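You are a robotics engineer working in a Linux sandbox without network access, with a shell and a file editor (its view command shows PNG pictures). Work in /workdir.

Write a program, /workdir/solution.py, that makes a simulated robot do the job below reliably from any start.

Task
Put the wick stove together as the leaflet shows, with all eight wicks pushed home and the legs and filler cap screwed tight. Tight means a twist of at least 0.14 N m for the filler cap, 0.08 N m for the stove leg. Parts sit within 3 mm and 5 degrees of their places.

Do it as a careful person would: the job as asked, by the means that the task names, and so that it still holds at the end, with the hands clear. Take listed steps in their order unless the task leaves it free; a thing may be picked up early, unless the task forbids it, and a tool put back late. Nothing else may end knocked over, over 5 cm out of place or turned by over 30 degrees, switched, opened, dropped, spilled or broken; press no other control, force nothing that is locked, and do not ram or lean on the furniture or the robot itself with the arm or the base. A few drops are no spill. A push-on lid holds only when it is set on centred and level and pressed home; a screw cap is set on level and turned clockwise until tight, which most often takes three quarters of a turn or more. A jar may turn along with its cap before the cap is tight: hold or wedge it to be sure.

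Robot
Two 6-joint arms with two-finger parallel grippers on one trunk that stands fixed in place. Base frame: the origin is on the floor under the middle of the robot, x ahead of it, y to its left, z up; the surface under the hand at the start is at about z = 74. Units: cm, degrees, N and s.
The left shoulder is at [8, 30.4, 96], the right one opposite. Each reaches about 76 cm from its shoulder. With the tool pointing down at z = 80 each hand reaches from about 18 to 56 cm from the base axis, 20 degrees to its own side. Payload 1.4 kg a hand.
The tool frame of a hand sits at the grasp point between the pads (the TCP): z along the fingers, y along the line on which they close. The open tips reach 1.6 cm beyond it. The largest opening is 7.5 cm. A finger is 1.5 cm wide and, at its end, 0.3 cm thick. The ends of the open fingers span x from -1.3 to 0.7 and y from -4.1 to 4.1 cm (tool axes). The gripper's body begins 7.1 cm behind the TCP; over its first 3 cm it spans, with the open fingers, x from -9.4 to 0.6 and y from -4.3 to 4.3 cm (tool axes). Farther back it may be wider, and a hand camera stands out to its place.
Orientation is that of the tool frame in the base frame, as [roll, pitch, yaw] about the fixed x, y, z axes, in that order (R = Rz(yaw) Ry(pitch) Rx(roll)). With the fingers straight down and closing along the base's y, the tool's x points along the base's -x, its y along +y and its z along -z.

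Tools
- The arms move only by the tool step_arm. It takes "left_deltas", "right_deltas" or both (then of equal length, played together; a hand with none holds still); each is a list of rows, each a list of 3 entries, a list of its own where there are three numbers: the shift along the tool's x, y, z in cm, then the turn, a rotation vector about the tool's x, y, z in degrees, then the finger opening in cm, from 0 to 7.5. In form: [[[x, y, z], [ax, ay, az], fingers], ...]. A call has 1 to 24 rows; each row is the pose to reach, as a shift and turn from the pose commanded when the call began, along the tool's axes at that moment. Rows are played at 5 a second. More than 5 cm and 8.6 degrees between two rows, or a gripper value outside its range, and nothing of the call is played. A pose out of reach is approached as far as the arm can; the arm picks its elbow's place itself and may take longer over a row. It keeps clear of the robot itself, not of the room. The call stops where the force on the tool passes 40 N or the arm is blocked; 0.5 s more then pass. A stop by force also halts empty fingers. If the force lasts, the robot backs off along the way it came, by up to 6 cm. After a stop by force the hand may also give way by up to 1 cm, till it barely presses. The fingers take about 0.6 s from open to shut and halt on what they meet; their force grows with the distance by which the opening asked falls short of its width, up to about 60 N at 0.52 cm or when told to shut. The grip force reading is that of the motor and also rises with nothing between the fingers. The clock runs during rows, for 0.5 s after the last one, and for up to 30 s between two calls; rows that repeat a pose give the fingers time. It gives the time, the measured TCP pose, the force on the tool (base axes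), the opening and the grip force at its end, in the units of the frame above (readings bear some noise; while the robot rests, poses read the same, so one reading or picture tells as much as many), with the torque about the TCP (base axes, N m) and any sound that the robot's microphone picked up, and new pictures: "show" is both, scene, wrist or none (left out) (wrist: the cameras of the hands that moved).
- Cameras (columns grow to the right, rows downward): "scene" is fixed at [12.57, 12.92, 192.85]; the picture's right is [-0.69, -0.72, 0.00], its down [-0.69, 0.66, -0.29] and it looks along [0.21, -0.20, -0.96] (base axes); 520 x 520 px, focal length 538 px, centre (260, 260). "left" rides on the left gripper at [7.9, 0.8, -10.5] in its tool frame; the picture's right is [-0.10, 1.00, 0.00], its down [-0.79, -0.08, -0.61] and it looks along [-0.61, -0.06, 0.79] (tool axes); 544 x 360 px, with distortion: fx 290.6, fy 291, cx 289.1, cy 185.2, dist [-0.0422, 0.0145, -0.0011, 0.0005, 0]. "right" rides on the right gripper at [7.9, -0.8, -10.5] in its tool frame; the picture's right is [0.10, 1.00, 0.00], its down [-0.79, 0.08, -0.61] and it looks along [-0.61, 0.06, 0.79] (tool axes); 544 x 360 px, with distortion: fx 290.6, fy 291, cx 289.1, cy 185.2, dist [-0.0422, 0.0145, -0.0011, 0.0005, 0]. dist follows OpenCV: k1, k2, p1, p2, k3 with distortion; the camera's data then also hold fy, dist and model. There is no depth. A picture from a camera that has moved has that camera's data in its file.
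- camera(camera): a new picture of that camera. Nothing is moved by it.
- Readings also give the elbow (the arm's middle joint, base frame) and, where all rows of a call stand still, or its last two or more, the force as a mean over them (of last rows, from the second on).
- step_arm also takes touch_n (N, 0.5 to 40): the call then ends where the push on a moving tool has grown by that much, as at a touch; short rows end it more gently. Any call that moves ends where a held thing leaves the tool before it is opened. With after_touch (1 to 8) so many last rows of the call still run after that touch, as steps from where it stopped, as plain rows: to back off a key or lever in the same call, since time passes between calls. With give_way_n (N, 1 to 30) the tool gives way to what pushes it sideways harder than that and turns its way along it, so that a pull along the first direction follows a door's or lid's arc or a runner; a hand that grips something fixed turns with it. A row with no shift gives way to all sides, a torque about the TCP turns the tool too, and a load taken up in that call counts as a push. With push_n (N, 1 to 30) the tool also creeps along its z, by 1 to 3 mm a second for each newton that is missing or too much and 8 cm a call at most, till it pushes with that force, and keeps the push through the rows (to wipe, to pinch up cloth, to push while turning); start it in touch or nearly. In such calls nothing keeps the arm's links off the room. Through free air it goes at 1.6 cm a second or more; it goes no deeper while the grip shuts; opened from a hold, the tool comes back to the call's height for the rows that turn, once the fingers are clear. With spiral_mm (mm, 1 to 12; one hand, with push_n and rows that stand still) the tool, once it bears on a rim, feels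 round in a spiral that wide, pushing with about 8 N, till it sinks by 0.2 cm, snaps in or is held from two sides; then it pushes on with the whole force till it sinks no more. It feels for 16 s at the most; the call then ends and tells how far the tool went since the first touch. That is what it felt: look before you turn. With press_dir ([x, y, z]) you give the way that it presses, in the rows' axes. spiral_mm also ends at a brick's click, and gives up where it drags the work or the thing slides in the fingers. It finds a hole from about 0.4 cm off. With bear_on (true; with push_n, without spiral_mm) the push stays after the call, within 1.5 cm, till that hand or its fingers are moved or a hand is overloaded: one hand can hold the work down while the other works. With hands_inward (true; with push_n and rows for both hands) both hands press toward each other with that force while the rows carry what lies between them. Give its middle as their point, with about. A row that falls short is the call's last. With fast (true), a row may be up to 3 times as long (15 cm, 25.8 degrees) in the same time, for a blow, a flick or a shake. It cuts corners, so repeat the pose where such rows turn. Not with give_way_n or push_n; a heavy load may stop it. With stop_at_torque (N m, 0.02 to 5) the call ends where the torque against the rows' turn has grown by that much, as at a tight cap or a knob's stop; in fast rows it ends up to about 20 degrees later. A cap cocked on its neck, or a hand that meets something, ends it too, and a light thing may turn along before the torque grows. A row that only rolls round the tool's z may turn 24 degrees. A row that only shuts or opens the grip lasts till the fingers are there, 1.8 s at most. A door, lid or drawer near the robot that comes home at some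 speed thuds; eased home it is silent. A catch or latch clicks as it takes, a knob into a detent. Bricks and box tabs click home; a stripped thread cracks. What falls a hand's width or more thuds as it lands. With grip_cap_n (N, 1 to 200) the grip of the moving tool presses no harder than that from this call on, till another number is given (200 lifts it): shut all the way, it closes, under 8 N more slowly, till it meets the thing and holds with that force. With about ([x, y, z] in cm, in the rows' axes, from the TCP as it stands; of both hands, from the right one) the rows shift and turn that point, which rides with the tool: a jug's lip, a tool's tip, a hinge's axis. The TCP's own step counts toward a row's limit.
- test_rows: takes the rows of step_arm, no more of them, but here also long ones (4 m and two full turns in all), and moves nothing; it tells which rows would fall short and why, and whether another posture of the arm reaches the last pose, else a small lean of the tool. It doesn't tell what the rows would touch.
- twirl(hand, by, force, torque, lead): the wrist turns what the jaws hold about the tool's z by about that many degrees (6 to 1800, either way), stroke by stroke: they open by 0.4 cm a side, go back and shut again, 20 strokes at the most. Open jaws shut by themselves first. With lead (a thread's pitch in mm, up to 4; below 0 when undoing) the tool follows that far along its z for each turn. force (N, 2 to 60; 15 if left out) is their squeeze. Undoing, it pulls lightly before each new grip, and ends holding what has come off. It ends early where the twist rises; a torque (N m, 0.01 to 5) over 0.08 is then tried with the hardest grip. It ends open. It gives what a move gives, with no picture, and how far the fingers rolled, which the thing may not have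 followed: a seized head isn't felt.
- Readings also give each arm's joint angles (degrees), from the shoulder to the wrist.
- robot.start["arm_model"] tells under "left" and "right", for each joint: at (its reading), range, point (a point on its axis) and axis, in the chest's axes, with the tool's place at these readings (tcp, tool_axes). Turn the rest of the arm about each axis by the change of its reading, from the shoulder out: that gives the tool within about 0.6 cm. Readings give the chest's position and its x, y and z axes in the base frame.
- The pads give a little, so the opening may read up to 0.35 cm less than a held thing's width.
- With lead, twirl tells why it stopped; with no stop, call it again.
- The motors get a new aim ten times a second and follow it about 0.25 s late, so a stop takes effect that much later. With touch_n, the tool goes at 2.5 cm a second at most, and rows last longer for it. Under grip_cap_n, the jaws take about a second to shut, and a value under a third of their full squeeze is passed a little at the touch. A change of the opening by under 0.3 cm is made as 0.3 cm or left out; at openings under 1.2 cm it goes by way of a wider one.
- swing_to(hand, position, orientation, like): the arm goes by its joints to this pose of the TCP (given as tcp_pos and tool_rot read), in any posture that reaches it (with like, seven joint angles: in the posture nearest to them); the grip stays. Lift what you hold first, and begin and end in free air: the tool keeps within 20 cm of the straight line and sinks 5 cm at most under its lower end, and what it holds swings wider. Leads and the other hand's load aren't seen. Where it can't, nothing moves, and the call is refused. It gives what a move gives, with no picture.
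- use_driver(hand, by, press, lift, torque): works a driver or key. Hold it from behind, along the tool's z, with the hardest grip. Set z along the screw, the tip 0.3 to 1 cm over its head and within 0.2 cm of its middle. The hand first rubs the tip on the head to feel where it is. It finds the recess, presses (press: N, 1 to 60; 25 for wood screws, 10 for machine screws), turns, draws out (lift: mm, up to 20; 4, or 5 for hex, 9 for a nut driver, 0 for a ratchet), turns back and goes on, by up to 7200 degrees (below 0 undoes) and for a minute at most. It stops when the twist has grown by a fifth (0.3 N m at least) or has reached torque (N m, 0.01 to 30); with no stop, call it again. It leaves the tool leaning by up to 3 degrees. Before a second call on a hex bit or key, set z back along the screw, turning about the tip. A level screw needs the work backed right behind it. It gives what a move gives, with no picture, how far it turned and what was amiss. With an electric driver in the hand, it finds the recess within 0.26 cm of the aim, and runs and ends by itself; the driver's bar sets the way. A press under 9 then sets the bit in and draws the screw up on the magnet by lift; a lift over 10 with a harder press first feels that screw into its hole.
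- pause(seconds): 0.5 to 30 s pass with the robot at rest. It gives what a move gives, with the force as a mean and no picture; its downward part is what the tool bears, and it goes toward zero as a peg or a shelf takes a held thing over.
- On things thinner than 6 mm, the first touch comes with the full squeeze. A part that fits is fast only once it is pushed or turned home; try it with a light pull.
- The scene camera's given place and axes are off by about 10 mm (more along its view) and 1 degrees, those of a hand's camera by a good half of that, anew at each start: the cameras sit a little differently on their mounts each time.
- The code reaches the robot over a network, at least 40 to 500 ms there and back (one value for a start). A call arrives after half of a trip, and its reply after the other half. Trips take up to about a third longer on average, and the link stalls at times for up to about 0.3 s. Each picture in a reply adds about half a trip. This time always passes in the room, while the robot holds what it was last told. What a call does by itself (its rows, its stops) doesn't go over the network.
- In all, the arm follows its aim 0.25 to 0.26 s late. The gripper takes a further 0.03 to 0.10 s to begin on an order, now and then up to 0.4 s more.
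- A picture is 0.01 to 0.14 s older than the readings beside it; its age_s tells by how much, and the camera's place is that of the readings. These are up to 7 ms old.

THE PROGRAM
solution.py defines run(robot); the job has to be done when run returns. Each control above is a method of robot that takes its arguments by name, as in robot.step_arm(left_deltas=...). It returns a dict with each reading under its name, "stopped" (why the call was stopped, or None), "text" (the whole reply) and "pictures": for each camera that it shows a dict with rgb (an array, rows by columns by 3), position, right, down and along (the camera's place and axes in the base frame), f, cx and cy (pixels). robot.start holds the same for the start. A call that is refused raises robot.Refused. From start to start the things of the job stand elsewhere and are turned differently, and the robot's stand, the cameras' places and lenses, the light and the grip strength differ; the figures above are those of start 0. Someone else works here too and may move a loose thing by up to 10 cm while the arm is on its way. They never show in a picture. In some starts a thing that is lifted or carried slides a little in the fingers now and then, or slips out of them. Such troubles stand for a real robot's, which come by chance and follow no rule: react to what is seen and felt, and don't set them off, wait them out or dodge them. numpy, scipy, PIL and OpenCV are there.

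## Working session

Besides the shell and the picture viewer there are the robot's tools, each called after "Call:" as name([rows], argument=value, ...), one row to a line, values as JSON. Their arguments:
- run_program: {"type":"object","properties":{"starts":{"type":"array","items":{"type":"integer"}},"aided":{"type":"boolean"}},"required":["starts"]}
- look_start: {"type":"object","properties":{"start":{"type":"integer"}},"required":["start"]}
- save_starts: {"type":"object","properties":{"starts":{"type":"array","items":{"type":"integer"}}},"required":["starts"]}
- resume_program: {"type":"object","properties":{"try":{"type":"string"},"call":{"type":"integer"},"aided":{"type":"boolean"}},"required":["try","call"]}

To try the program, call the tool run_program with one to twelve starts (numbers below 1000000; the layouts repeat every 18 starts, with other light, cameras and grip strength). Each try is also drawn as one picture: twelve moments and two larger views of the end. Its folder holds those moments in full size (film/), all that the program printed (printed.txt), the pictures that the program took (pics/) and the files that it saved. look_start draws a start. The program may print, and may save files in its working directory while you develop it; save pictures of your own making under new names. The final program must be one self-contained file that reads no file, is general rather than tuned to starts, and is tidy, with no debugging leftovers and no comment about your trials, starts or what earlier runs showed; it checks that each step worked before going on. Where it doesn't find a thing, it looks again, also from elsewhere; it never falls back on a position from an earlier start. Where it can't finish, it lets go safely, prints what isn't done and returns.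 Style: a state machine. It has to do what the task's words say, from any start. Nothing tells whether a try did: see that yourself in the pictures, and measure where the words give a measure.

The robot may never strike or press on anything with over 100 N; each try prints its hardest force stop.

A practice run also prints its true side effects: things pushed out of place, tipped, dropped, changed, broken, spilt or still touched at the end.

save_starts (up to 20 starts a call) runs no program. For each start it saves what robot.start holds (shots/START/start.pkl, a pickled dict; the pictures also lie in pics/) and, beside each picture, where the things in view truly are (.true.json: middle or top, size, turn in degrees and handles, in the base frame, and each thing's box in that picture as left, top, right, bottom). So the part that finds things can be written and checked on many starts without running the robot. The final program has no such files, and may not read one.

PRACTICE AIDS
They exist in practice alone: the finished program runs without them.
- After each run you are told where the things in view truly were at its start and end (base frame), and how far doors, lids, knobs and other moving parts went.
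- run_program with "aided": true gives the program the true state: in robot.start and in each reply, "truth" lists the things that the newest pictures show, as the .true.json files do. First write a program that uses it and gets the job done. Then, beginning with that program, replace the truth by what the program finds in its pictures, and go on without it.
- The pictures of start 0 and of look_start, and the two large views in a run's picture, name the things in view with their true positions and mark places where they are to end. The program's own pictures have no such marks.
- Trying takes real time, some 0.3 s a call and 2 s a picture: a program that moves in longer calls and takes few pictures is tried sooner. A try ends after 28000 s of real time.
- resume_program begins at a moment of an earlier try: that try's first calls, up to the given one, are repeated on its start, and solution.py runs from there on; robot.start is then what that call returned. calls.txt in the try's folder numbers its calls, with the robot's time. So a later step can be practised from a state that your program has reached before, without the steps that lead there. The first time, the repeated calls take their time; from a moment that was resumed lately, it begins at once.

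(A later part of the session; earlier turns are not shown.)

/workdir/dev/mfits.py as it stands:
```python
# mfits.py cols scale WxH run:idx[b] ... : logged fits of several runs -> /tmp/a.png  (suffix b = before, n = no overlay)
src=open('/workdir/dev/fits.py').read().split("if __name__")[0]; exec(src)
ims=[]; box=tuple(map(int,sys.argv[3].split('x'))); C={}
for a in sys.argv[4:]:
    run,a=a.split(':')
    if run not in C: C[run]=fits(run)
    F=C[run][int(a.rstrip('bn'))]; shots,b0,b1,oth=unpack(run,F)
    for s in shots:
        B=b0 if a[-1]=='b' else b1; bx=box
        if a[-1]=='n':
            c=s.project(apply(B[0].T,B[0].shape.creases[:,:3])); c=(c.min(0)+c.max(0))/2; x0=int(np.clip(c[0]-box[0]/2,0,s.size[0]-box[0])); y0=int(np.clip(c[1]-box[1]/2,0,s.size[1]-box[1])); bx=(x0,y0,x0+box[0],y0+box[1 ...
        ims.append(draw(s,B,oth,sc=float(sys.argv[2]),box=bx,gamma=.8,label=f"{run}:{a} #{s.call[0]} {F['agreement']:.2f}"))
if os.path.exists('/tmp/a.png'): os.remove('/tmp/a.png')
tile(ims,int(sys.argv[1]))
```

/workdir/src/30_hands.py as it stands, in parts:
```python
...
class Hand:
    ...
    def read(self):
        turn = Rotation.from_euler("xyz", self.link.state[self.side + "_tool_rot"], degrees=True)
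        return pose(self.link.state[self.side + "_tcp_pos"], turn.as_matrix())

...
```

Call:
run_program(starts=[17,11,14,16,0,5,6,4], aided=true)

```text
start 17: the program ran to its end; ended at 1557 s after 706 calls; force stops 0; side effects: none; picture: runs/028_start17/film.png
truly, at the start (base frame, cm): stove tank middle [50.0, 13.6, 79.0], turned -81.0 degrees; cotton wick middle [35.5, -3.7, 80.2], turned -90.0 degrees; cotton wick middle [35.5, -7.2, 80.2], turned -90.0 degrees; cotton wick middle [35.5, -10.7, 80.2], turned -90.0 degrees; cotton wick middle [35.5, -14.2, 80.2], turned -90.0 degrees; cotton wick middle [35.5, -17.7, 80.2], turned -90.0 degrees; cotton wick middle [35.5, -21.2, 80.2], turned -90.0 degrees; cotton wick middle [35.5, -24.7, 80.2], turned -90.0 degrees; cotton wick middle [35.5, -28.2, 80.2], turned -90.0 degrees; narrow pierced sleeve middle [44.5, -5.0, 78.5], turned -90.0 degrees; flame spreader middle [44.5, -14.0, 76.3], turned -90.0 degrees; wide pierced sleeve middle [58.0, -7.5, 79.9], turned -90.0 degrees; burner casing middle [63.0, -21.5, 81.2], turned 161.0 degrees; top ring middle [54.5, 41.2, 77.0], turned -91.0 degrees; pan rest middle [30.7, 6.6, 75.5], turned -143.0 degrees; pan rest middle [63.3, -33.0, 74.4], turned -163.0 degrees
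truly, at the end (base frame, cm): stove tank middle [49.9, 13.8, 79.0], turned -82.0 degrees; cotton wick middle [52.8, 15.5, 81.2], turned -66.0 degrees; cotton wick middle [50.8, 17.0, 81.2], turned -52.0 degrees; cotton wick middle [49.0, 13.4, 82.8], turned 98.0 degrees; cotton wick middle [53.1, 12.9, 81.5], turned -82.0 degrees; cotton wick middle [48.2, 16.6, 81.2], turned -36.0 degrees; cotton wick middle [51.6, 10.9, 81.2], turned -82.0 degrees; narrow pierced sleeve middle [44.5, -5.0, 78.5], turned -90.0 degrees; flame spreader middle [44.5, -14.0, 76.3], turned -90.0 degrees; wide pierced sleeve middle [58.0, -7.5, 79.9], turned -90.0 degrees; burner casing middle [63.0, -21.5, 81.2], turned 161.0 degrees; top ring middle [54.5, 41.2, 77.0], turned -91.0 degrees; pan rest middle [30.7, 6.6, 75.5], turned -143.0 degrees; pan rest middle [63.3, -33.0, 74.4], turned -163.0 degrees; pan rest middle [38.9, -9.4, 76.5], turned -104.0 degrees; filler cap middle [42.1, 12.7, 80.4], turned -82.0 degrees
inspect: the wick does not sit right
inspect: the wick does not sit right
inspect: the wick does not sit right
fetch: no hand can bring the wick to its place
pick_up: the fingers missed the wick
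fetch: no hand can bring the wick to its place
pick_up: the fingers missed the wick
fetch: no hand can bring the wick to its place
fetch: no hand can bring the wick to its place
fetch: no hand can bring the wick to its place
fetch: no hand can bring the wick to its place
Not fitted: wick, narrow sleeve, flame spreader, wide sleeve, casing, leg, leg, leg, top ring, pan rest, pan rest, pan rest

start 11: the program ran to its end; ended at 2200 s after 1105 calls; force stops 0; side effects: stove leg b on the floor; picture: runs/028_start11/film.png
truly, at the start (base frame, cm): stove tank middle [53.5, 8.0, 79.0], turned -90.0 degrees; cotton wick middle [40.5, -8.7, 80.2], turned -90.0 degrees; cotton wick middle [40.5, -12.2, 80.2], turned -90.0 degrees; cotton wick middle [40.5, -15.7, 80.2], turned -90.0 degrees; cotton wick middle [40.5, -19.2, 80.2], turned -90.0 degrees; cotton wick middle [40.5, -22.7, 80.2], turned -90.0 degrees; cotton wick middle [40.5, -26.2, 80.2], turned -90.0 degrees; cotton wick middle [40.5, -29.7, 80.2], turned -90.0 degrees; cotton wick middle [40.5, -33.2, 80.2], turned -90.0 degrees; narrow pierced sleeve middle [53.6, -7.0, 78.5], turned -73.0 degrees; flame spreader middle [49.5, -19.0, 76.3], turned -90.0 degrees; wide pierced sleeve middle [73.8, -20.5, 79.5], turned 54.0 degrees; burner casing middle [61.5, -38.1, 80.9], turned -175.0 degrees; top ring middle [59.5, 35.5, 77.0], turned -90.0 degrees; pan rest middle [52.0, -38.9, 75.5], turned -73.0 degrees; pan rest middle [60.6, -25.1, 76.5], turned 69.0 degrees
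truly, at the end (base frame, cm): stove tank middle [48.8, 8.2, 79.0], turned -84.0 degrees; narrow pierced sleeve middle [48.9, 8.1, 84.9], turned -37.0 degrees; flame spreader middle [48.9, 8.1, 89.0], turned -71.0 degrees; wide pierced sleeve middle [48.8, 8.2, 85.3], turned 100.0 degrees; burner casing middle [48.8, 8.3, 85.7], turned -118.0 degrees; top ring middle [59.5, 35.5, 77.0], turned -90.0 degrees; pan rest middle [52.0, -38.9, 75.5], turned -73.0 degrees; pan rest middle [60.6, -25.1, 76.5], turned 69.0 degrees; pan rest middle [34.8, -12.6, 75.5], turned -102.0 degrees; filler cap middle [40.9, 7.3, 80.4], turned -119.0 degrees; stove leg middle [57.3, 9.1, 86.5], turned 7.0 degrees; stove leg middle [45.3, 0.3, 86.5], turned 124.0 degrees; napkin middle [50.7, -52.9, 75.5], its own corners [[53.2, -50.4, 74.0], [57.6, -56.4, 75.9], [51.9, -66.0, 74.1], [39.5, -43.9, 74.1]], 38% lying open
fetch: no hand can bring the filler cap to its place
fetch: no hand can bring the filler cap to its place
inspect: the wide sleeve does not sit right
carry: the leg slipped out of the fingers
carry: the leg slipped out of the fingers
fetch: no hand can bring the leg to its place
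fetch: no hand can bring the leg to its place
fetch: no hand can bring the leg to its place
fetch: no hand can bring the leg to its place
fetch: no hand can bring the leg to its place
fetch: no hand can bring the leg to its place
fetch: no hand can bring the leg to its place
fetch: no hand can bring the leg to its place
Not fitted: leg, top ring, pan rest, pan rest, pan rest

start 14: the program ran to its end; ended at 1575 s after 919 calls; force stops 0; side effects: none; picture: runs/028_start14/film.png
truly, at the start (base frame, cm): stove tank middle [45.4, 14.9, 79.0], turned -88.0 degrees; cotton wick middle [30.5, -3.7, 80.2], turned -90.0 degrees; cotton wick middle [30.5, -7.2, 80.2], turned -90.0 degrees; cotton wick middle [30.5, -10.7, 80.2], turned -90.0 degrees; cotton wick middle [30.5, -14.2, 80.2], turned -90.0 degrees; cotton wick middle [30.5, -17.7, 80.2], turned -90.0 degrees; cotton wick middle [30.5, -21.2, 80.2], turned -90.0 degrees; cotton wick middle [30.5, -24.7, 80.2], turned -90.0 degrees; cotton wick middle [30.5, -28.2, 80.2], turned -90.0 degrees; narrow pierced sleeve middle [31.9, -33.2, 77.5], turned -10.0 degrees; flame spreader middle [39.5, -14.0, 76.3], turned -90.0 degrees; wide pierced sleeve middle [44.7, -3.9, 79.9], turned 12.0 degrees; burner casing middle [51.9, -23.8, 81.2], turned -174.0 degrees; top ring middle [47.2, 42.4, 77.0], turned -93.0 degrees; pan rest middle [49.8, -33.1, 75.5], turned -13.0 degrees; pan rest middle [41.5, -22.8, 76.5], turned -53.0 degrees
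truly, at the end (base frame, cm): stove tank middle [45.2, 15.1, 79.0], turned -88.0 degrees; cotton wick middle [46.4, 18.3, 81.2], turned -42.0 degrees; cotton wick middle [44.1, 12.0, 81.2], turned -44.0 degrees; narrow pierced sleeve middle [45.2, 15.2, 84.9], turned 82.0 degrees; flame spreader middle [45.2, 15.3, 89.0], turned -88.0 degrees; wide pierced sleeve middle [45.2, 15.2, 85.3], turned 29.0 degrees; burner casing middle [45.2, 15.1, 85.7], turned -139.0 degrees; top ring middle [45.2, 15.2, 93.1], turned -88.0 degrees; pan rest middle [49.2, 22.6, 94.1], turned 62.0 degrees; pan rest middle [36.9, 14.9, 94.1], turned 2.0 degrees; pan rest middle [49.7, 8.1, 94.1], turned -59.0 degrees; filler cap middle [37.3, 14.8, 80.4], turned 49.0 degrees; stove leg middle [53.8, 15.5, 86.5], turned -36.0 degrees; stove leg middle [40.6, 22.4, 86.5], turned 12.0 degrees; stove leg middle [41.2, 7.5, 86.5], turned 32.0 degrees; napkin middle [40.7, -47.9, 75.5], its own corners [[43.2, -45.4, 74.0], [47.6, -51.4, 75.9], [41.9, -61.0, 74.1], [29.5, -38.9, 74.1]], 38% lying open
The stove is put together.

start 16: the program ran to its end; ended at 1955 s after 1115 calls; force stops 0; side effects: none; picture: runs/028_start16/film.png
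truly, at the start (base frame, cm): stove tank middle [38.0, 10.9, 79.0], turned -90.0 degrees; cotton wick middle [25.5, -8.7, 80.2], turned -90.0 degrees; cotton wick middle [25.5, -12.2, 80.2], turned -90.0 degrees; cotton wick middle [25.5, -15.7, 80.2], turned -90.0 degrees; cotton wick middle [25.5, -19.2, 80.2], turned -90.0 degrees; cotton wick middle [25.5, -22.7, 80.2], turned -90.0 degrees; cotton wick middle [25.5, -26.2, 80.2], turned -90.0 degrees; cotton wick middle [25.5, -29.7, 80.2], turned -90.0 degrees; cotton wick middle [25.5, -33.2, 80.2], turned -90.0 degrees; narrow pierced sleeve middle [34.5, -10.0, 78.5], turned -90.0 degrees; flame spreader middle [34.5, -19.0, 76.3], turned -90.0 degrees; wide pierced sleeve middle [44.3, -8.3, 79.9], turned 10.0 degrees; burner casing middle [47.9, -24.0, 81.2], turned -119.0 degrees; top ring middle [44.5, 35.5, 77.0], turned -90.0 degrees; pan rest middle [30.7, -39.3, 75.5], turned -126.0 degrees; pan rest middle [39.6, -38.4, 75.5], turned -61.0 degrees
truly, at the end (base frame, cm): stove tank middle [37.8, 11.0, 79.0], turned -89.0 degrees; narrow pierced sleeve middle [37.8, 11.1, 84.9], turned -29.0 degrees; flame spreader middle [37.9, 11.1, 89.0], turned -47.0 degrees; wide pierced sleeve middle [37.9, 11.0, 85.3], turned 25.0 degrees; burner casing middle [37.9, 11.1, 85.7], turned -69.0 degrees; top ring middle [37.8, 10.9, 93.1], turned 151.0 degrees; pan rest middle [29.5, 10.8, 94.1], turned -179.0 degrees; pan rest middle [42.1, 3.7, 94.1], turned -61.0 degrees; pan rest middle [41.9, 18.2, 94.1], turned -121.0 degrees; filler cap middle [29.9, 10.9, 80.4], turned -122.0 degrees; stove leg middle [33.6, 3.5, 86.5], turned 15.0 degrees; stove leg middle [46.4, 11.1, 86.5], turned 16.0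 degrees; stove leg middle [33.4, 18.4, 86.5], turned 12.0 degrees; napkin middle [35.6, -52.9, 75.5], its own corners [[38.2, -50.4, 74.0], [42.6, -56.4, 75.9], [36.8, -66.0, 74.1], [24.5, -43.9, 74.1]], 38% lying open; ring board middle [39.5, 35.5, 75.2], turned -90.0 degrees; red tray middle [37.5, -77.0, 76.0], turned -90.0 degrees
insert: the narrow sleeve does not go in
The stove is put together.

start 0: the program ran to its end; ended at 2069 s after 1009 calls; force stops 0; side effects: none; picture: runs/028_start0/film.png
truly, at the start (base frame, cm): stove tank middle [42.3, 2.2, 79.0], turned -92.0 degrees; cotton wick middle [25.5, -13.7, 80.2], turned -90.0 degrees; cotton wick middle [25.5, -17.2, 80.2], turned -90.0 degrees; cotton wick middle [25.5, -20.7, 80.2], turned -90.0 degrees; cotton wick middle [25.5, -24.2, 80.2], turned -90.0 degrees; cotton wick middle [25.5, -27.7, 80.2], turned -90.0 degrees; cotton wick middle [25.5, -31.2, 80.2], turned -90.0 degrees; cotton wick middle [25.5, -34.7, 80.2], turned -90.0 degrees; cotton wick middle [25.5, -38.2, 80.2], turned -90.0 degrees; narrow pierced sleeve middle [23.5, -0.7, 77.5], turned 111.0 degrees; flame spreader middle [34.5, -24.0, 76.3], turned -90.0 degrees; wide pierced sleeve middle [46.6, -20.2, 79.9], turned -171.0 degrees; burner casing middle [53.5, -41.6, 80.9], turned -56.0 degrees; top ring middle [43.0, 27.7, 77.0], turned -93.0 degrees; pan rest middle [21.0, -20.2, 75.5], turned -42.0 degrees; pan rest middle [21.3, -38.6, 75.5], turned -71.0 degrees
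truly, at the end (base frame, cm): stove tank middle [42.2, 2.4, 79.0], turned -95.0 degrees; narrow pierced sleeve middle [42.2, 2.5, 84.9], turned 32.0 degrees; flame spreader middle [42.2, 2.5, 89.0], turned -64.0 degrees; wide pierced sleeve middle [42.1, 2.4, 85.3], turned -148.0 degrees; burner casing middle [42.2, 2.4, 85.7], turned -26.0 degrees; top ring middle [42.1, 2.5, 93.1], turned 25.0 degrees; pan rest middle [45.6, -5.2, 94.1], turned -65.0 degrees; pan rest middle [47.0, 9.3, 94.1], turned -125.0 degrees; pan rest middle [33.8, 3.3, 94.1], turned -5.0 degrees; filler cap middle [34.3, 3.2, 80.4], turned 105.0 degrees; stove leg middle [50.8, 1.6, 86.5], turned 56.0 degrees; stove leg middle [38.6, 10.2, 86.5], turned -11.0 degrees; stove leg middle [37.2, -4.6, 86.5], turned 104.0 degrees; napkin middle [35.6, -57.9, 75.5], its own corners [[38.2, -55.4, 74.0], [42.6, -61.4, 75.9], [36.8, -71.0, 74.1], [24.5, -48.9, 74.1]], 38% lying open; ring board middle [37.7, 27.5, 75.2], turned -90.0 degrees; wick board middle [39.5, -26.0, 76.2], turned -90.0 degrees
carry: the casing slipped out of the fingers
pick_up: the pan rest slipped out of the fingers
The stove is put together.

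start 5: the program ran to its end; ended at 2322 s after 973 calls; force stops 0; side effects: stove leg c on the floor; picture: runs/028_start5/film.png
truly, at the start (base frame, cm): stove tank middle [40.9, 19.4, 79.0], turned -87.0 degrees; cotton wick middle [30.5, 1.3, 80.2], turned -90.0 degrees; cotton wick middle [30.5, -2.2, 80.2], turned -90.0 degrees; cotton wick middle [30.5, -5.7, 80.2], turned -90.0 degrees; cotton wick middle [30.5, -9.2, 80.2], turned -90.0 degrees; cotton wick middle [30.5, -12.7, 80.2], turned -90.0 degrees; cotton wick middle [30.5, -16.2, 80.2], turned -90.0 degrees; cotton wick middle [30.5, -19.7, 80.2], turned -90.0 degrees; cotton wick middle [30.5, -23.2, 80.2], turned -90.0 degrees; narrow pierced sleeve middle [37.1, 3.4, 78.5], turned -72.0 degrees; flame spreader middle [39.5, -9.0, 76.3], turned -90.0 degrees; wide pierced sleeve middle [50.7, -6.8, 79.9], turned -8.0 degrees; burner casing middle [57.5, -23.1, 81.1], turned 178.0 degrees; top ring middle [49.5, 45.5, 77.0], turned -90.0 degrees; pan rest middle [26.1, -7.7, 75.5], turned -30.0 degrees; pan rest middle [60.4, -10.5, 76.5], turned -29.0 degrees
truly, at the end (base frame, cm): stove tank middle [40.8, 19.4, 79.0], turned -87.0 degrees; narrow pierced sleeve middle [40.8, 19.4, 84.9], turned -41.0 degrees; flame spreader middle [40.8, 19.4, 89.0], turned -44.0 degrees; wide pierced sleeve middle [40.9, 19.4, 85.3], turned 11.0 degrees; burner casing middle [40.8, 19.5, 85.7], turned -130.0 degrees; top ring middle [46.5, 46.1, 77.0], turned -86.0 degrees; pan rest middle [26.1, -7.7, 75.5], turned -30.0 degrees; pan rest middle [60.3, -10.5, 76.5], turned -29.0 degrees; pan rest middle [25.8, -17.3, 75.5], turned 17.0 degrees; filler cap middle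 [32.9, 19.0, 80.4], turned 167.0 degrees; stove leg middle [49.4, 19.8, 86.5], turned 2.0 degrees; stove leg middle [36.8, 11.8, 86.5], turned -160.0 degrees; napkin middle [40.6, -42.9, 75.5], its own corners [[43.2, -40.4, 74.0], [47.6, -46.4, 75.9], [41.8, -56.0, 74.1], [29.5, -33.9, 74.1]], 38% lying open; ring board middle [41.4, 45.9, 75.2], turned -86.0 degrees; red tray middle [42.5, -67.0, 76.0], turned -90.0 degrees
carry: the leg slipped out of the fingers
pick_up: the leg slipped out of the fingers
carry: the leg slipped out of the fingers
pick_up: the leg cannot be gripped that way
fetch: no hand can bring the leg to its place
fetch: no hand can bring the leg to its place
fetch: no hand can bring the leg to its place
fetch: no hand can bring the leg to its place
fetch: no hand can bring the leg to its place
fetch: no hand can bring the leg to its place
fetch: no hand can bring the leg to its place
fetch: no hand can bring the leg to its place
Not fitted: leg, top ring, pan rest, pan rest, pan rest

start 6: the program ran to its end; ended at 1727 s after 715 calls; force stops 0; side effects: none; picture: runs/028_start6/film.png
truly, at the start (base frame, cm): stove tank middle [45.9, 8.7, 79.0], turned -82.0 degrees; cotton wick middle [35.5, -8.7, 80.2], turned -90.0 degrees; cotton wick middle [35.5, -12.2, 80.2], turned -90.0 degrees; cotton wick middle [35.5, -15.7, 80.2], turned -90.0 degrees; cotton wick middle [35.5, -19.2, 80.2], turned -90.0 degrees; cotton wick middle [35.5, -22.7, 80.2], turned -90.0 degrees; cotton wick middle [35.5, -26.2, 80.2], turned -90.0 degrees; cotton wick middle [35.5, -29.7, 80.2], turned -90.0 degrees; cotton wick middle [35.5, -33.2, 80.2], turned -90.0 degrees; narrow pierced sleeve middle [53.5, -7.5,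 78.5], turned -177.0 degrees; flame spreader middle [44.5, -19.0, 76.3], turned -90.0 degrees; wide pierced sleeve middle [55.7, -18.1, 79.9], turned 9.0 degrees; burner casing middle [62.3, -35.2, 81.0], turned 36.0 degrees; top ring middle [53.0, 35.6, 77.0], turned -90.0 degrees; pan rest middle [49.3, -37.8, 75.5], turned 67.0 degrees; pan rest middle [31.7, -32.3, 75.5], turned -114.0 degrees
truly, at the end (base frame, cm): stove tank middle [45.9, 8.8, 79.0], turned -82.0 degrees; cotton wick middle [48.8, 10.5, 81.2], turned -52.0 degrees; cotton wick middle [46.7, 12.0, 81.2], turned -39.0 degrees; cotton wick middle [49.2, 7.9, 81.2], turned -81.0 degrees; cotton wick middle [42.7, 9.6, 81.2], turned -52.0 degrees; cotton wick middle [44.2, 11.6, 81.2], turned -67.0 degrees; cotton wick middle [45.1, 5.5, 81.2], turned -52.0 degrees; cotton wick middle [47.6, 5.9, 81.2], turned -52.0 degrees; cotton wick middle [43.0, 7.1, 81.2], turned -37.0 degrees; narrow pierced sleeve middle [55.4, -2.1, 76.6], turned 154.0 degrees; flame spreader middle [44.5, -19.0, 76.3], turned -90.0 degrees; wide pierced sleeve middle [55.7, -18.1, 79.9], turned 9.0 degrees; burner casing middle [62.3, -35.2, 81.0], turned 36.0 degrees; top ring middle [53.0, 35.6, 77.0], turned -90.0 degrees; pan rest middle [49.3, -37.8, 75.5], turned 67.0 degrees; pan rest middle [31.7, -32.3, 75.5], turned -114.0 degrees
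carry: the narrow sleeve slipped out of the fingers
recover: no narrow sleeve is to be found
fetch: no narrow sleeve is to be found
fetch: no narrow sleeve is to be found
fetch: no narrow sleeve is to be found
fetch: no narrow sleeve is to be found
fetch: no narrow sleeve is to be found
fetch: no narrow sleeve is to be found
Not fitted: narrow sleeve, flame spreader, wide sleeve, casing, leg, leg, leg, top ring, pan rest, pan rest, pan rest

start 4: the program ran to its end; ended at 1712 s after 685 calls; force stops 0; side effects: stove wick a on the floor; stove wick c on the floor; picture: runs/028_start4/film.png
truly, at the start (base frame, cm): stove tank middle [41.7, 13.3, 79.0], turned -86.0 degrees; cotton wick middle [25.5, -3.7, 80.2], turned -90.0 degrees; cotton wick middle [25.5, -7.2, 80.2], turned -90.0 degrees; cotton wick middle [25.5, -10.7, 80.2], turned -90.0 degrees; cotton wick middle [25.5, -14.2, 80.2], turned -90.0 degrees; cotton wick middle [25.5, -17.7, 80.2], turned -90.0 degrees; cotton wick middle [25.5, -21.2, 80.2], turned -90.0 degrees; cotton wick middle [25.5, -24.7, 80.2], turned -90.0 degrees; cotton wick middle [25.5, -28.2, 80.2], turned -90.0 degrees; narrow pierced sleeve middle [31.7, -3.6, 78.5], turned -117.0 degrees; flame spreader middle [34.5, -14.0, 76.3], turned -90.0 degrees; wide pierced sleeve middle [51.3, -11.0, 79.9], turned 86.0 degrees; burner casing middle [57.0, -28.4, 80.9], turned 122.0 degrees; top ring middle [42.7, 41.8, 77.0], turned -92.0 degrees; pan rest middle [35.9, -33.8, 75.5], turned -12.0 degrees; pan rest middle [21.1, -19.8, 75.5], turned 14.0 degrees
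truly, at the end (base frame, cm): stove tank middle [41.6, 13.4, 79.0], turned -86.0 degrees; cotton wick middle [25.8, -14.3, 78.9], turned -9.0 degrees; narrow pierced sleeve middle [31.7, -3.6, 78.5], turned -117.0 degrees; flame spreader middle [34.5, -14.0, 76.3], turned -90.0 degrees; wide pierced sleeve middle [51.3, -11.0, 79.9], turned 86.0 degrees; burner casing middle [57.0, -28.4, 80.9], turned 122.0 degrees; top ring middle [42.7, 41.8, 77.0], turned -92.0 degrees; pan rest middle [35.9, -33.8, 75.5], turned -12.0 degrees; pan rest middle [21.1, -19.8, 75.5], turned 14.0 degrees; pan rest middle [37.2, -4.0, 76.5], turned -86.0 degrees; filler cap middle [33.7, 12.8, 80.4], turned 42.0 degrees; stove leg middle [25.5, 52.3, 81.9], turned 88.0 degrees; stove leg middle [25.3, 46.5, 81.9], turned 88.0 degrees; stove leg middle [25.2, 40.7, 81.9], turned 88.0 degrees; napkin middle [35.6, -47.9, 75.5], its own corners [[38.2, -45.4, 74.0], [42.6, -51.4, 75.9], [36.8, -61.0, 74.1], [24.5, -38.9, 74.1]], 38% lying open; ring board middle [37.7, 41.9, 75.2], turned -92.0 degrees
carry: the filler cap slipped out of the fingers
carry: the wick slipped out of the fingers
carry: the wick slipped out of the fingers
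recover: the left arm was held up
carry: the wick slipped out of the fingers
fetch: no hand can bring the wick to its place
fetch: no hand can bring the wick to its place
fetch: no hand can bring the wick to its place
fetch: no hand can bring the wick to its place
pick_up: the wick is not where it was
fetch: no hand can bring the wick to its place
fetch: no hand can bring the wick to its place
fetch: no hand can bring the wick to its place
Not fitted: wick, wick, wick, narrow sleeve, flame spreader, wide sleeve, casing, leg, leg, leg, top ring, pan rest, pan rest, pan rest
```

```bash
cd /workdir; dev/sum.sh 028 17 | cut -c1-900; ONLY=1 dev/sum.sh 028 11 16 0 5 | cut -c1-600
```

```text
=== 17
#56 87s 
#119 140s filler(41,59) l30 p 1107d T-0.06,0.01,-0.02,0
#157 67s wick(35,-3) l20 p L-0.07 I[0.07 -0.01 0.01] T-0.09,0.01,0.,1
#189 64s wick(35,-7) l20 p L-0.06 I[0.1 0.11 0.13] T-0.05,-0.05,0.,1
#402 395s wick(35,-11) l30 p L4.37 I[0.28 4.78 0.42] I[0.28 5.01 0.14] !wick does not sit right@428 L4.59 I[0.25 5.07 1. ] I[0.31 5.03 0.63] !wick does not sit right@458 L4.59 !wick does not sit right@487 wick(36,-14) l30 ppp L-0.29 I[0.05 0.36 0.07] T-0.05,0.05,0.3,1
#435 66s wick(35,-18) l40 p L-0.11 I[0.02 0.11 0.16] T0.01,0.,0.,1
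#471 69s wick(36,-22) r50 p L-0.08 I[0.01 0.09 0.12] T-0.01,-0.,0.,1
#503 60s wick(36,-24) r50 p L-0.14 I[0.07 0.02 0.1 ] T0.05,-0.05,0.,0
#532 54s wick(36,-28) r40 p L-0.06 I[0.09 0.07 0.12] T0.03,-0.05,0.,1
end t 1557 !no hand can bring wick to its place@1002 wick(36,29) l35L !fingers missed wick@1081 !no hand can bring wick to its place@1133 wick(46,29) l35L V !fingers missed wick@1230 !no hand can bring wick to its place@1390 !no hand can bring wick to its place@1438 !no hand can bring wick to its place@1485 !no hand can bring wick to its place@1536 real 2552 s
=== 11
#260 281s !no hand can bring filler cap to its place@137 !no hand can bring filler cap to its place@172 filler(46,20) l0 p 1145d
#718 135s wide(72,-23) r60 V ppp I[0.27 0.33 1.47] I[0.17 0.33 1.4 ] !wide sleeve does not sit right@1068 wide(49,7) l30 ppp I[0.08 0.19 0.37] T0.1,-0.01,-0.05,0
#991 281s leg(44,33) l20 leg(42,33) l5L via  [ 53.91 -11.6 75. ] leg(54,-12) r20 p 1114d T-0.01,-0.04,-0.12,0
end t 2200 !no hand can bring leg to its place@1697 !no hand can bring leg to its place@1772 !no hand can bring leg to its place@1841 !no hand can bring leg to its place@1910 !no hand can bring leg to its place@1972 !no hand can bring leg to its place@2036 !no hand can bring leg to its place@2123 !no hand can bring leg to its place@2184 real 3990 s
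=== 16
#627 332s narrow(34,-11) r30 pppppppppppppp !narrow sleeve does not go in@1011 pp I[0.18 -0.05 0.73] T-0.1,-0.1,-0.1,0
end t 1955 real 3725 s
=== 0
#522 133s casing(54,-41) r30 !casing slipped out of fingers@942 casing(57,-31) r30 pp I[0.14 0.07 0.89] T0.01,-0.1,-0.1,0
#864 99s pan(22,-39) r0e via  [ 42.57 -17.41 75. ] V V V pan(43,-17) r40 p I[0.06 -0.08 0.7 ] T-0.02,0.01,-0.17,0
#914 116s pan(22,-20) r5s10 via  [ 42.57 -16.98 75. ] V pan(43,-17) r30e p I[0.04 -0.03 1.77] T-0.16,0.01,-0.17,0
#1007 232s pan(32,-45) r20 !pan rest slipped out of fingers@1966 pan(32,-45) r20 p I[0.08 0. 1.2 ] T12.46,-7.27,-0.17,0
end t 2069 real 3613 s
=== 5
#869 418s leg(33,49) l10 !leg slipped out of fingers@1412 leg(31,47) l10 leg(24,38) l-30L via  [35.71 -1.37 75. ] V !leg cannot be gripped that way@1593 leg(33,47) l10Ls25 via  [ 35.71 -10.37 75. ] V V leg(36,-10) l20 p 1118d
end t 2322 !no hand can bring leg to its place@1809 !no hand can bring leg to its place@1888 !no hand can bring leg to its place@1970 !no hand can bring leg to its place@2035 !no hand can bring leg to its place@2103 !no hand can bring leg to its place@2177 !no hand can bring leg to its place@2240 !no hand can bring leg to its place@2307 real 4057 s
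```

```bash
cd /workdir && L=runs/028_start17/log.txt; n=$(grep -n "checkpoint 189" $L | cut -d: -f1); tail -n +$n $L | grep -v "fit[0-9]* \(tank\|rack\)" | cut -c1-150 | head -64
```

```text
== checkpoint 189 3 done real 851s cpu 165s
-- fetch wick 
   PLAN wick [ 35.45 -10.65  75.02] 5s left 30 0.8 4.0 
-- pick_up wick 
#190 t371 r 21x 59.6cm 96d > 21.94,-51.93,102.69 F 1,-3,1 Mz -0.01 o 7.49  
#191 t375 l 12x 32.6cm 55d > 35.30,-11.91,88.97 F -1,-0,2 Mz 0.02 o 2.2  
   fit103 wick [192] a=0.92 n=36 d=-0.06,0.03,0.02 r=-0.1,0.5,0.0
#193 t377 l 4x 2.6cm 1d > 35.40,-12.29,86.33 F -4,5,1 Mz -0.05 o 2.2  
#194 t378 l 1x 0.0cm 0d > 35.46,-12.34,86.39 F 1,-1,0 Mz 0.02 o 0.68  
#195 t380 l 5x 4.5cm 0d > 35.58,-12.35,90.79 F -0,-1,-2 Mz -0.01 o 0.68  
-- carry wick 
#196 t384 l 14x 31.2cm 8d > 53.18,12.82,96.76 F -7,1,-3 Mz 0.05 o 0.68  
#197 t389 r 20x 57.5cm 93d > 39.73,2.39,96.89 F 0,1,-0 Mz 0.01 o 7.49  
-- insert wick 
   PECK
   fit106 wick [198, 199] a=0.64 n=138 d=-0.06,-0.09,-0.22 r=0.9,0.2,-0.0
   fit107 wick [198, 199] a=0.64 n=138 d=-0.06,-0.09,-0.22 r=0.9,0.2,-0.0
   OFF [0.14 0.87 1.84]
#200 t394 l 3x 1.0cm 2d > 53.12,13.25,95.85 F 5,-2,2 Mz 0.01 o 0.68  
#201 t396 l 6x 0.0cm 0d > 53.14,13.25,96.04 F -3,0,-1 Mz 0.04 o 0.68  
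   fit110 wick [202, 203] a=0.70 n=140 d=0.00,-0.19,-0.44 r=-0.1,-0.2,-0.0
   fit111 wick [202, 203] a=0.70 n=135 d=0.07,-0.13,-0.28 r=-1.1,-0.7,-0.0
   OFF [ 0.05 -0.07  0.84]
#204 t400 l 6x 0.2cm 1d > 53.28,13.17,96.27 F -5,1,-2 Mz -0.01 o 0.68  
#205 t403 l 9x 1.2cm 0d > 53.17,13.23,94.85 F 5,-1,1 Mz -0.01 o 0.68  
   fit114 wick [206, 207] a=0.78 n=123 d=-0.07,-0.02,-0.15 r=1.1,0.2,-0.0
   OFF [0.49 0.16 1.7 ]
#208 t407 l 4x 1.3cm 1d touch_=16 > 52.95,13.29,93.58 F 1,-1,0 Mz -0.01 o 0.68  
-- press wick (array([-0.09,  2.58,  0.  ]), 1)
#209 t409 l 6x 1.6cm 1d > 53.02,13.41,92.22 F -4,1,-1 Mz 0.01 o 0.68  
#210 t411 l 6x 1.4cm 0d > 53.01,13.17,91.94 F -0,2,16 Mz -0.02 o 0.68  
#211 t413 l 6x 1.2cm 3d > 52.95,13.24,91.82 F -5,2,18 Mz 0.06 o 0.68  
#212 t415 l 6x 0.2cm 0d > 52.96,13.21,91.78 F -1,2,22 Mz 0.03 o 0.68  
#213 t417 l 6x 0.1cm 0d > 52.94,13.24,91.79 F -2,1,20 Mz 0.08 o 0.68  
#214 t419 l 6x 0.0cm 0d > 52.96,13.23,91.78 F -5,2,20 Mz 0.07 o 0.68  
   PUSHED 4.37
-- release wick (array([0.  , 2.57, 0.  ]), 1)
#215 t420 l 1x 2.3cm 5d > 52.98,13.14,92.19 F 6,0,8 Mz 0.0 o 0.68  
#216 t421 l 1x 0.0cm 0d > 52.98,13.23,92.05 F 0,1,2 Mz -0.01 o 2.2  
#217 t422 l 2x 2.9cm 0d > 52.96,13.29,94.60 F -2,0,-2 Mz -0.01 o 2.2  
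-- inspect wick 
   fit118 wick [219, 220] a=0.70 n=105 d=-0.13,0.25,0.41 r=0.2,-0.4,-0.0
   INSPECT [0.28 4.78 0.42]
#221 t428 r 4x 11.3cm 10d > 35.07,-2.04,106.02 F -2,-3,-4 Mz 0.05 o 7.49  
   fit121 wick [222, 223] a=0.69 n=109 d=-0.18,0.22,0.23 r=-0.1,-0.1,0.0
   INSPECT [0.28 5.01 0.14]
!! TROUBLE the wick does not sit right
-- recover wick (array([0.  , 2.57, 0.  ]), 1)
#224 t431 l 1x 0.1cm 0d > 52.96,13.29,94.61 F -2,0,-2 Mz -0.03 o 2.2  
#225 t432 l 1x 0.0cm 0d > 52.96,13.29,94.61 F -2,0,-2 Mz 0.02 o 2.2  
#226 t434 l 3x 4.0cm 0d > 52.91,13.34,98.70 F -9,1,-3 Mz -0.03 o 2.2  
-- regrip wick 
#228 t436 l 2x 3.9cm 4d > 53.21,12.98,94.91 F 1,0,2 Mz 0.01 o 2.2  
#230 t438 l 4x 2.6cm 0d > 53.02,12.67,92.15 F 4,-1,1 Mz -0.03 o 2.2  
#231 t441 l 6x 0.0cm 0d > 53.05,12.63,92.20 F -2,-0,-2 Mz -0.03 o 2.2  
#232 t442 l 1x 0.0cm 0d > 53.04,12.62,92.18 F 5,-1,3 Mz 0.01 o 0.65  
-- press wick (array([0.  , 2.57, 0.  ]), 1)
#233 t444 l 6x 1.6cm 0d > 53.21,12.58,91.90 F -1,2,15 Mz 0.04 o 0.65  
#234 t446 l 6x 0.9cm 2d > 53.20,12.61,91.79 F -4,2,18 Mz -0.01 o 0.65  
#235 t448 l 6x 0.2cm 0d > 53.24,12.70,91.78 F -2,1,21 Mz 0.05 o 0.65  
#236 t450 l 6x 0.2cm 0d > 53.23,12.64,91.80 F -5,1,17 Mz 0.01 o 0.65  
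   PUSHED 4.59
-- release wick (array([0.  , 2.57, 0.  ]), 0)
#237 t450 l 1x 2.4cm 5d > 53.30,12.58,92.16 F 7,-2,6 Mz 0.0 o 0.65  
```

```bash
cd /workdir && cat > dev/pushes.py <<'E'
import re,sys
for run in sys.argv[1:]:
    r,s=run.split('_'); txt=open(f'/workdir/runs/{int(r):03d}_start{s}/log.txt').read(); print('==',run)
    for blk in re.split(r'\n(?=-- )',txt):
        if blk.startswith('-- press'):
            rows=re.findall(r'#(\d+) t\d+ (\w) .*?> (\S+),(\S+),(\S+) F (\S+),(\S+),(\S+) Mz \S+ o (\S+) (STOP)?',blk)
            if rows: print(f'#{rows[0][0]}{rows[0][1]} x{float(rows[0][2]):.0f}',*[f"{float(r[4])-86:.1f}/{r[7]}{'S' if r[9] else ''}" for r in rows],'o',rows[0][8],rows[-1][8],*re.findall(r'PUSHED (\S+)',blk))
E
python3 dev/pushes.py 28_17 28_11 28_14 28_16
```

```text
== 28_17
#146l x53 6.0/4 4.8/2 3.6/3 2.4/4 1.1/4 0.7/10 o 0.68 0.68 -0.07
#178l x51 5.8/4 4.5/5 3.3/2 2.1/5 1.0/4 0.5/10 o 0.68 0.68 -0.06
#209l x53 6.2/-1 5.9/16 5.8/18 5.8/22 5.8/20 5.8/20 o 0.68 0.68 4.37
#233l x53 5.9/15 5.8/18 5.8/21 5.8/17 o 0.65 0.65 4.59
#254l x53 5.9/15 5.8/18 5.8/19 5.8/18 o 0.65 0.65 4.59
#390l x53 6.3/4 5.3/4 4.3/6 3.2/5 2.1/5 1.0/4 0.7/6 o 0.68 0.68 -0.29
#424l x49 5.9/1 4.5/1 3.2/2 1.8/0 0.8/11 0.7/15 o 0.65 0.65 -0.11
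#460r x51 5.7/4 4.3/1 3.0/2 1.8/3 0.6/4 0.3/8 o 0.68 0.68 -0.08
#491r x46 6.1/2 5.1/4 4.0/3 2.9/4 1.8/4 0.7/4 0.3/8 o 0.68 0.68 -0.14
#521r x49 5.9/1 4.7/3 3.6/2 2.4/4 1.2/2 0.4/7 o 0.68 0.68 -0.06
== 28_11
#283l x51 5.3/2 4.2/4 3.0/4 1.9/4 0.8/6 -0.1/5 -0.2/8 o 0.67 0.67 -0.04
#315l x49 5.1/3 3.9/-0 2.6/4 1.3/3 0.2/3 -0.3/10 o 0.67 0.67 0.01
#367r x51 7.0/4 5.7/2 4.4/3 3.2/4 1.9/4 1.5/9 o 0.67 0.67 -0.16
#434r x46 6.6/-0 5.3/3 4.3/7 3.2/8 2.2/7 1.5/9 o 0.67 0.67 -0.17
#464r x50 6.8/1 5.5/4 4.2/4 2.9/3 1.6/2 1.4/9 o 0.69 0.69 -0.16
#493r x45 7.1/5 5.9/5 4.8/6 3.8/5 2.6/4 1.6/7 1.5/8 o 0.69 0.69 -0.11
#525r x47 6.7/4 5.3/2 4.1/4 2.8/3 1.6/6 1.5/12 o 0.67 0.67 -0.17
#555r x45 6.7/4 5.6/6 4.4/4 3.2/4 2.0/4 1.3/10 o 0.67 0.67 -0.07
== 28_14
#143l x46 4.9/3 3.6/0 2.3/2 1.0/0 -0.0/11 -0.1/13 o 0.7 0.7 -0.03
#174l x48 5.2/2 3.9/4 2.7/3 1.4/3 0.2/1 -0.2/12 o 0.67 0.67 0.01
#204l x44 5.2/6 4.0/5 2.8/3 1.6/3 0.4/5 -0.3/13 o 0.67 0.67 0.03
#236l x49 5.1/3 3.8/4 2.6/3 1.3/2 0.0/3 -0.1/11 o 0.7 0.7 -0.01
#272r x42 6.4/2 5.4/7 4.3/5 3.3/6 2.3/5 1.2/4 0.8/7 o 0.67 0.67 -0.05
#303r x46 5.8/3 4.5/-0 3.2/3 2.0/3 0.8/3 0.7/8 o 0.67 0.67 -0.08
#333r x42 6.2/5 5.7/11 4.7/5 3.7/4 2.7/4 1.6/3 0.7/3 0.6/7 o 0.67 0.67 -0.11
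#364r x44 5.8/4 4.6/4 3.3/2 2.1/2 0.8/3 0.5/8 o 0.7 0.7 -0.1
== 28_16
#149l x39 5.7/5 4.4/2 3.2/3 1.9/3 0.7/4 0.3/15 o 0.67 0.67 -0.07
#185l x41 5.4/4 4.2/2 2.9/3 1.6/4 0.4/6 0.2/12 o 0.7 0.7 -0.06
#217l x36 4.8/3 3.4/4 2.0/1 0.6/2 0.0/17 o 0.67 0.67 0.02
#250r x41 6.0/-0 4.6/0 3.3/2 1.9/2 1.0/10 o 0.7 0.7 -0.08
#285r x34 6.2/4 5.0/3 3.8/1 2.6/4 1.3/2 1.0/10 o 0.7 0.7 -0.06
#315r x39 5.8/4 4.4/1 3.0/2 1.7/2 0.8/9 o 0.7 0.7 -0.1
#347r x35 6.7/4 5.5/3 4.2/1 2.9/1 1.7/1 0.9/1 o 0.7 0.7 -0.26
#389r x37 6.2/3 4.7/1 3.5/1 2.2/2 0.9/0 0.8/6 o 0.67 0.67 -0.4
```

```bash
cd /workdir && L=runs/028_start17/log.txt; n=$(grep -n "^#237" $L | cut -d: -f1); tail -n +$n $L | grep -v "fit[0-9]* \(tank\|rack\)" | grep -v "^#" | cut -c1-170 | awk '/fit/{if($0!~/\[[0-9]+, [0-9]+, /)print;next}1' | head -48
```

```text
-- inspect wick 
   fit127 wick [241, 242] a=0.72 n=113 d=-0.17,0.18,0.48 r=-0.5,-0.8,0.0
   INSPECT [0.25 5.07 1.  ]
   fit130 wick [244, 245] a=0.72 n=114 d=-0.20,0.25,-0.03 r=0.1,-0.6,0.0
   INSPECT [0.31 5.03 0.63]
!! TROUBLE the wick does not sit right
-- recover wick (array([0.  , 2.57, 0.  ]), 0)
-- regrip wick 
-- press wick (array([0.  , 2.57, 0.  ]), 0)
   PUSHED 4.59
-- release wick (array([0.02, 2.66, 0.  ]), 0)
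-- inspect wick 
   fit136 wick [262, 263] a=0.29 n=114 d=-0.12,-0.15,0.18 r=0.3,-1.3,0.0
   fit137 wick [262, 263] a=0.41 n=125 d=-0.58,-1.80,0.20 r=-0.6,1.3,0.0
   fit140 wick [265, 266] a=0.31 n=105 d=-0.09,-0.36,0.07 r=0.2,-1.0,0.0
   fit141 wick [265, 266] a=0.39 n=135 d=-1.94,-0.17,2.08 r=-0.3,1.3,0.0
!! TROUBLE the wick does not sit right
-- recover wick (array([0.02, 2.66, 0.  ]), 0)
   fit145 wick [271, 272] a=0.16 n=91 d=-0.07,-0.17,-0.07 r=0.1,-0.4,-0.0
   fit146 wick [271, 272] a=0.38 n=65 d=-0.99,0.72,-0.80 r=1.0,-3.6,0.0
   EV wick 4 0.16@63,-0 0.13@41,-0 0.11@66,0 0.10@60,-0 2.1s
   CANDIDATE [52.47 13.49 79.21] 0
   fit155 wick [285] a=1.00 n=10 d=0.74,1.76,-0.04 r=-0.0,-0.0,0.0
   fit156 wick [285] a=0.78 n=9 d=-0.58,-1.01,0.30 r=-15.9,7.9,-0.0
   fit157 wick [287] a=1.00 n=5 d=-0.20,0.32,-0.05 r=-0.0,-0.2,-0.0
   fit158 wick [287] a=0.92 n=13 d=0.23,0.60,-0.24 r=4.4,-5.5,0.0
   fit159 wick [289] a=0.86 n=7 d=0.00,0.24,-0.01 r=-0.0,0.0,0.0
   fit160 wick [289] a=0.86 n=7 d=-0.07,-0.23,-0.02 r=-2.7,0.6,0.0
   BEARS False [52.47 13.49 79.21] 0 [([49.0, 13.4, 82.8], 90)]
   CANDIDATE [ 35.97 -11.94  80.25] 0
   fit162 wick [292] a=0.16 n=50 d=0.01,0.55,-0.02 r=-0.2,-0.2,-0.0
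   fit163 wick [292] a=0.25 n=52 d=0.85,-0.05,-0.22 r=-4.9,-9.7,-0.2
   fit165 wick [294] a=0.23 n=44 d=0.25,-0.07,0.04 r=-0.2,-0.0,0.0
   fit166 wick [294] a=0.24 n=45 d=0.26,-0.23,0.19 r=-0.5,-0.8,0.0
   fit168 wick [296] a=0.35 n=54 d=0.17,-0.02,-0.01 r=-0.0,-0.2,-0.0
   fit169 wick [296] a=0.41 n=46 d=-0.36,-0.88,0.15 r=-10.0,2.2,-0.1
   BEARS False [ 36.45 -10.53  80.27] 1 [([49.0, 13.4, 82.8], 90)]
   CANDIDATE [52.32 13.75 85.8 ] 1
   fit170 wick [299] a=0.26 n=47 d=0.04,2.20,-0.17 r=-0.0,-0.0,0.0
   fit171 wick [299] a=0.33 n=64 d=1.99,0.30,0.06 r=-9.4,-14.7,-0.5
   fit172 wick [301] a=0.26 n=46 d=-0.28,0.54,-0.01 r=0.0,0.0,-0.0
   fit173 wick [301] a=0.30 n=54 d=-0.94,-0.12,0.33 r=-2.6,2.3,-0.1
   fit174 wick [303] a=0.35 n=40 d=-2.05,0.55,-0.20 r=0.1,-0.1,0.0
   fit175 wick [303] a=0.38 n=37 d=0.77,-0.13,-0.26 r=-2.8,-13.5,-0.1
   BEARS False [50.02 17.03 85.42] 0 [([49.0, 13.4, 82.8], 90)]
   EV wick 6 0.32@31,39 0.32@28,15 0.31@43,28 0.30@31,43 8.7s
   CANDIDATE [43.03 29.29 74.39] 90
   fit200 wick [319] a=0.90 n=41 d=0.05,-0.02,0.06 r=0.0,-0.0,-0.6
```

```bash
cd /workdir && grep -E "fit(10[4-9]|11[0-9]|12[01]) " runs/028_start17/log.txt; python3 dev/mfits.py 4 1.6 180x230 28_17:106 28_17:111 28_17:114 28_17:118
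```

```text
   fit104 tank [198] a=0.95 n=191 d=-0.23,-0.10,0.08 r=-0.7,0.2,0.3
   fit105 tank [199] a=0.91 n=541 d=-0.01,-0.04,0.02 r=-0.0,0.3,-0.1
   fit106 wick [198, 199] a=0.64 n=138 d=-0.06,-0.09,-0.22 r=0.9,0.2,-0.0
   fit107 wick [198, 199] a=0.64 n=138 d=-0.06,-0.09,-0.22 r=0.9,0.2,-0.0
   fit108 tank [202] a=0.91 n=216 d=-0.19,-0.08,-0.02 r=-1.0,0.2,0.6
   fit109 tank [203] a=0.90 n=542 d=-0.01,-0.03,0.02 r=-0.0,0.3,-0.1
   fit110 wick [202, 203] a=0.70 n=140 d=0.00,-0.19,-0.44 r=-0.1,-0.2,-0.0
   fit111 wick [202, 203] a=0.70 n=135 d=0.07,-0.13,-0.28 r=-1.1,-0.7,-0.0
   fit112 tank [206] a=0.92 n=233 d=-0.20,-0.24,0.06 r=-1.1,0.1,0.3
   fit113 tank [207] a=0.91 n=527 d=-0.02,-0.04,0.03 r=0.0,0.3,-0.1
   fit114 wick [206, 207] a=0.78 n=123 d=-0.07,-0.02,-0.15 r=1.1,0.2,-0.0
   fit115 tank [218] a=0.89 n=528 d=-0.02,-0.05,0.03 r=-0.0,0.4,-0.1
   fit116 tank [219] a=0.90 n=239 d=-0.21,-0.18,0.02 r=-1.0,0.2,0.2
   fit117 tank [220] a=0.88 n=526 d=0.01,0.01,0.03 r=0.0,0.3,-0.0
   fit118 wick [219, 220] a=0.70 n=105 d=-0.13,0.25,0.41 r=0.2,-0.4,-0.0
   fit119 tank [222] a=0.90 n=237 d=-0.22,-0.18,0.04 r=-1.0,0.2,0.2
   fit120 tank [223] a=0.93 n=523 d=-0.05,0.05,0.01 r=0.0,0.2,0.2
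   fit121 wick [222, 223] a=0.69 n=109 d=-0.18,0.22,0.23 r=-0.1,-0.1,0.0
```

View /tmp/a.png

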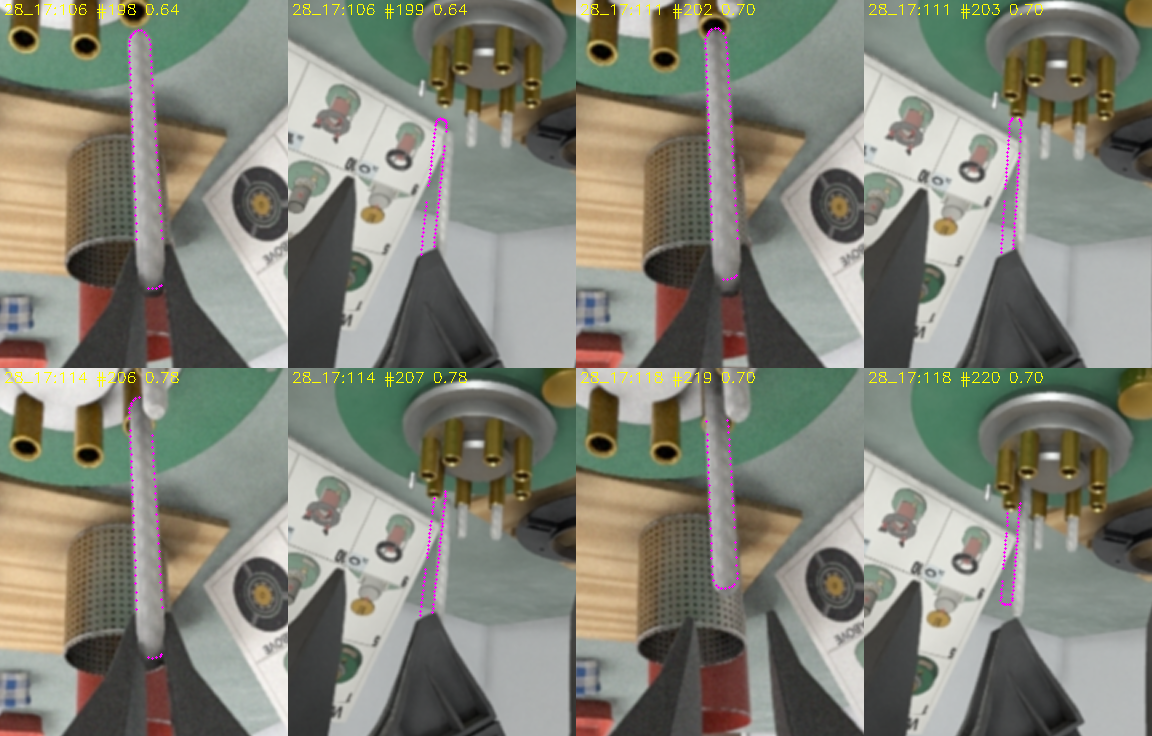

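```bash
cd /workdir && grep -E "rack|PLAN wick" runs/028_start17/log.txt | head -12; python3 dev/mfits.py 2 1.0 544x360 28_17:102 28_17:103
```

```text
THING rack [ 35.64 -15.46  76.75] 0 1
   PLAN wick [35.33 -3.21 75.  ] 4s left 20 0.8 1.2 
   fit66 rack [122] a=0.71 n=352 d=-0.04,-0.59,0.07 r=-0.0,0.0,-0.3
   PLAN wick [35.42 -7.3  75.07] 4s left 20 0.8 1.6 
   fit87 rack [160] a=0.74 n=157 d=-0.02,0.15,0.02 r=-0.0,0.0,0.2
   PLAN wick [ 35.45 -10.65  75.02] 5s left 30 0.8 4.0 
   fit102 rack [192] a=0.84 n=90 d=0.04,-0.43,0.03 r=-0.0,0.0,-0.2
   fit161 rack [292] a=0.75 n=373 d=0.16,0.88,0.04 r=-0.0,0.0,0.4
   fit164 rack [294] a=0.76 n=200 d=-0.05,0.06,0.01 r=-0.0,0.0,0.2
   fit167 rack [296] a=0.80 n=264 d=0.01,-0.01,0.05 r=-0.0,0.0,-0.3
   PLAN wick [ 35.69 -13.65  75.05] 8s left 30 0.8 4.3 
   fit202 rack [323] a=0.76 n=78 d=-0.14,-0.85,0.03 r=-0.0,0.0,-0.2
```

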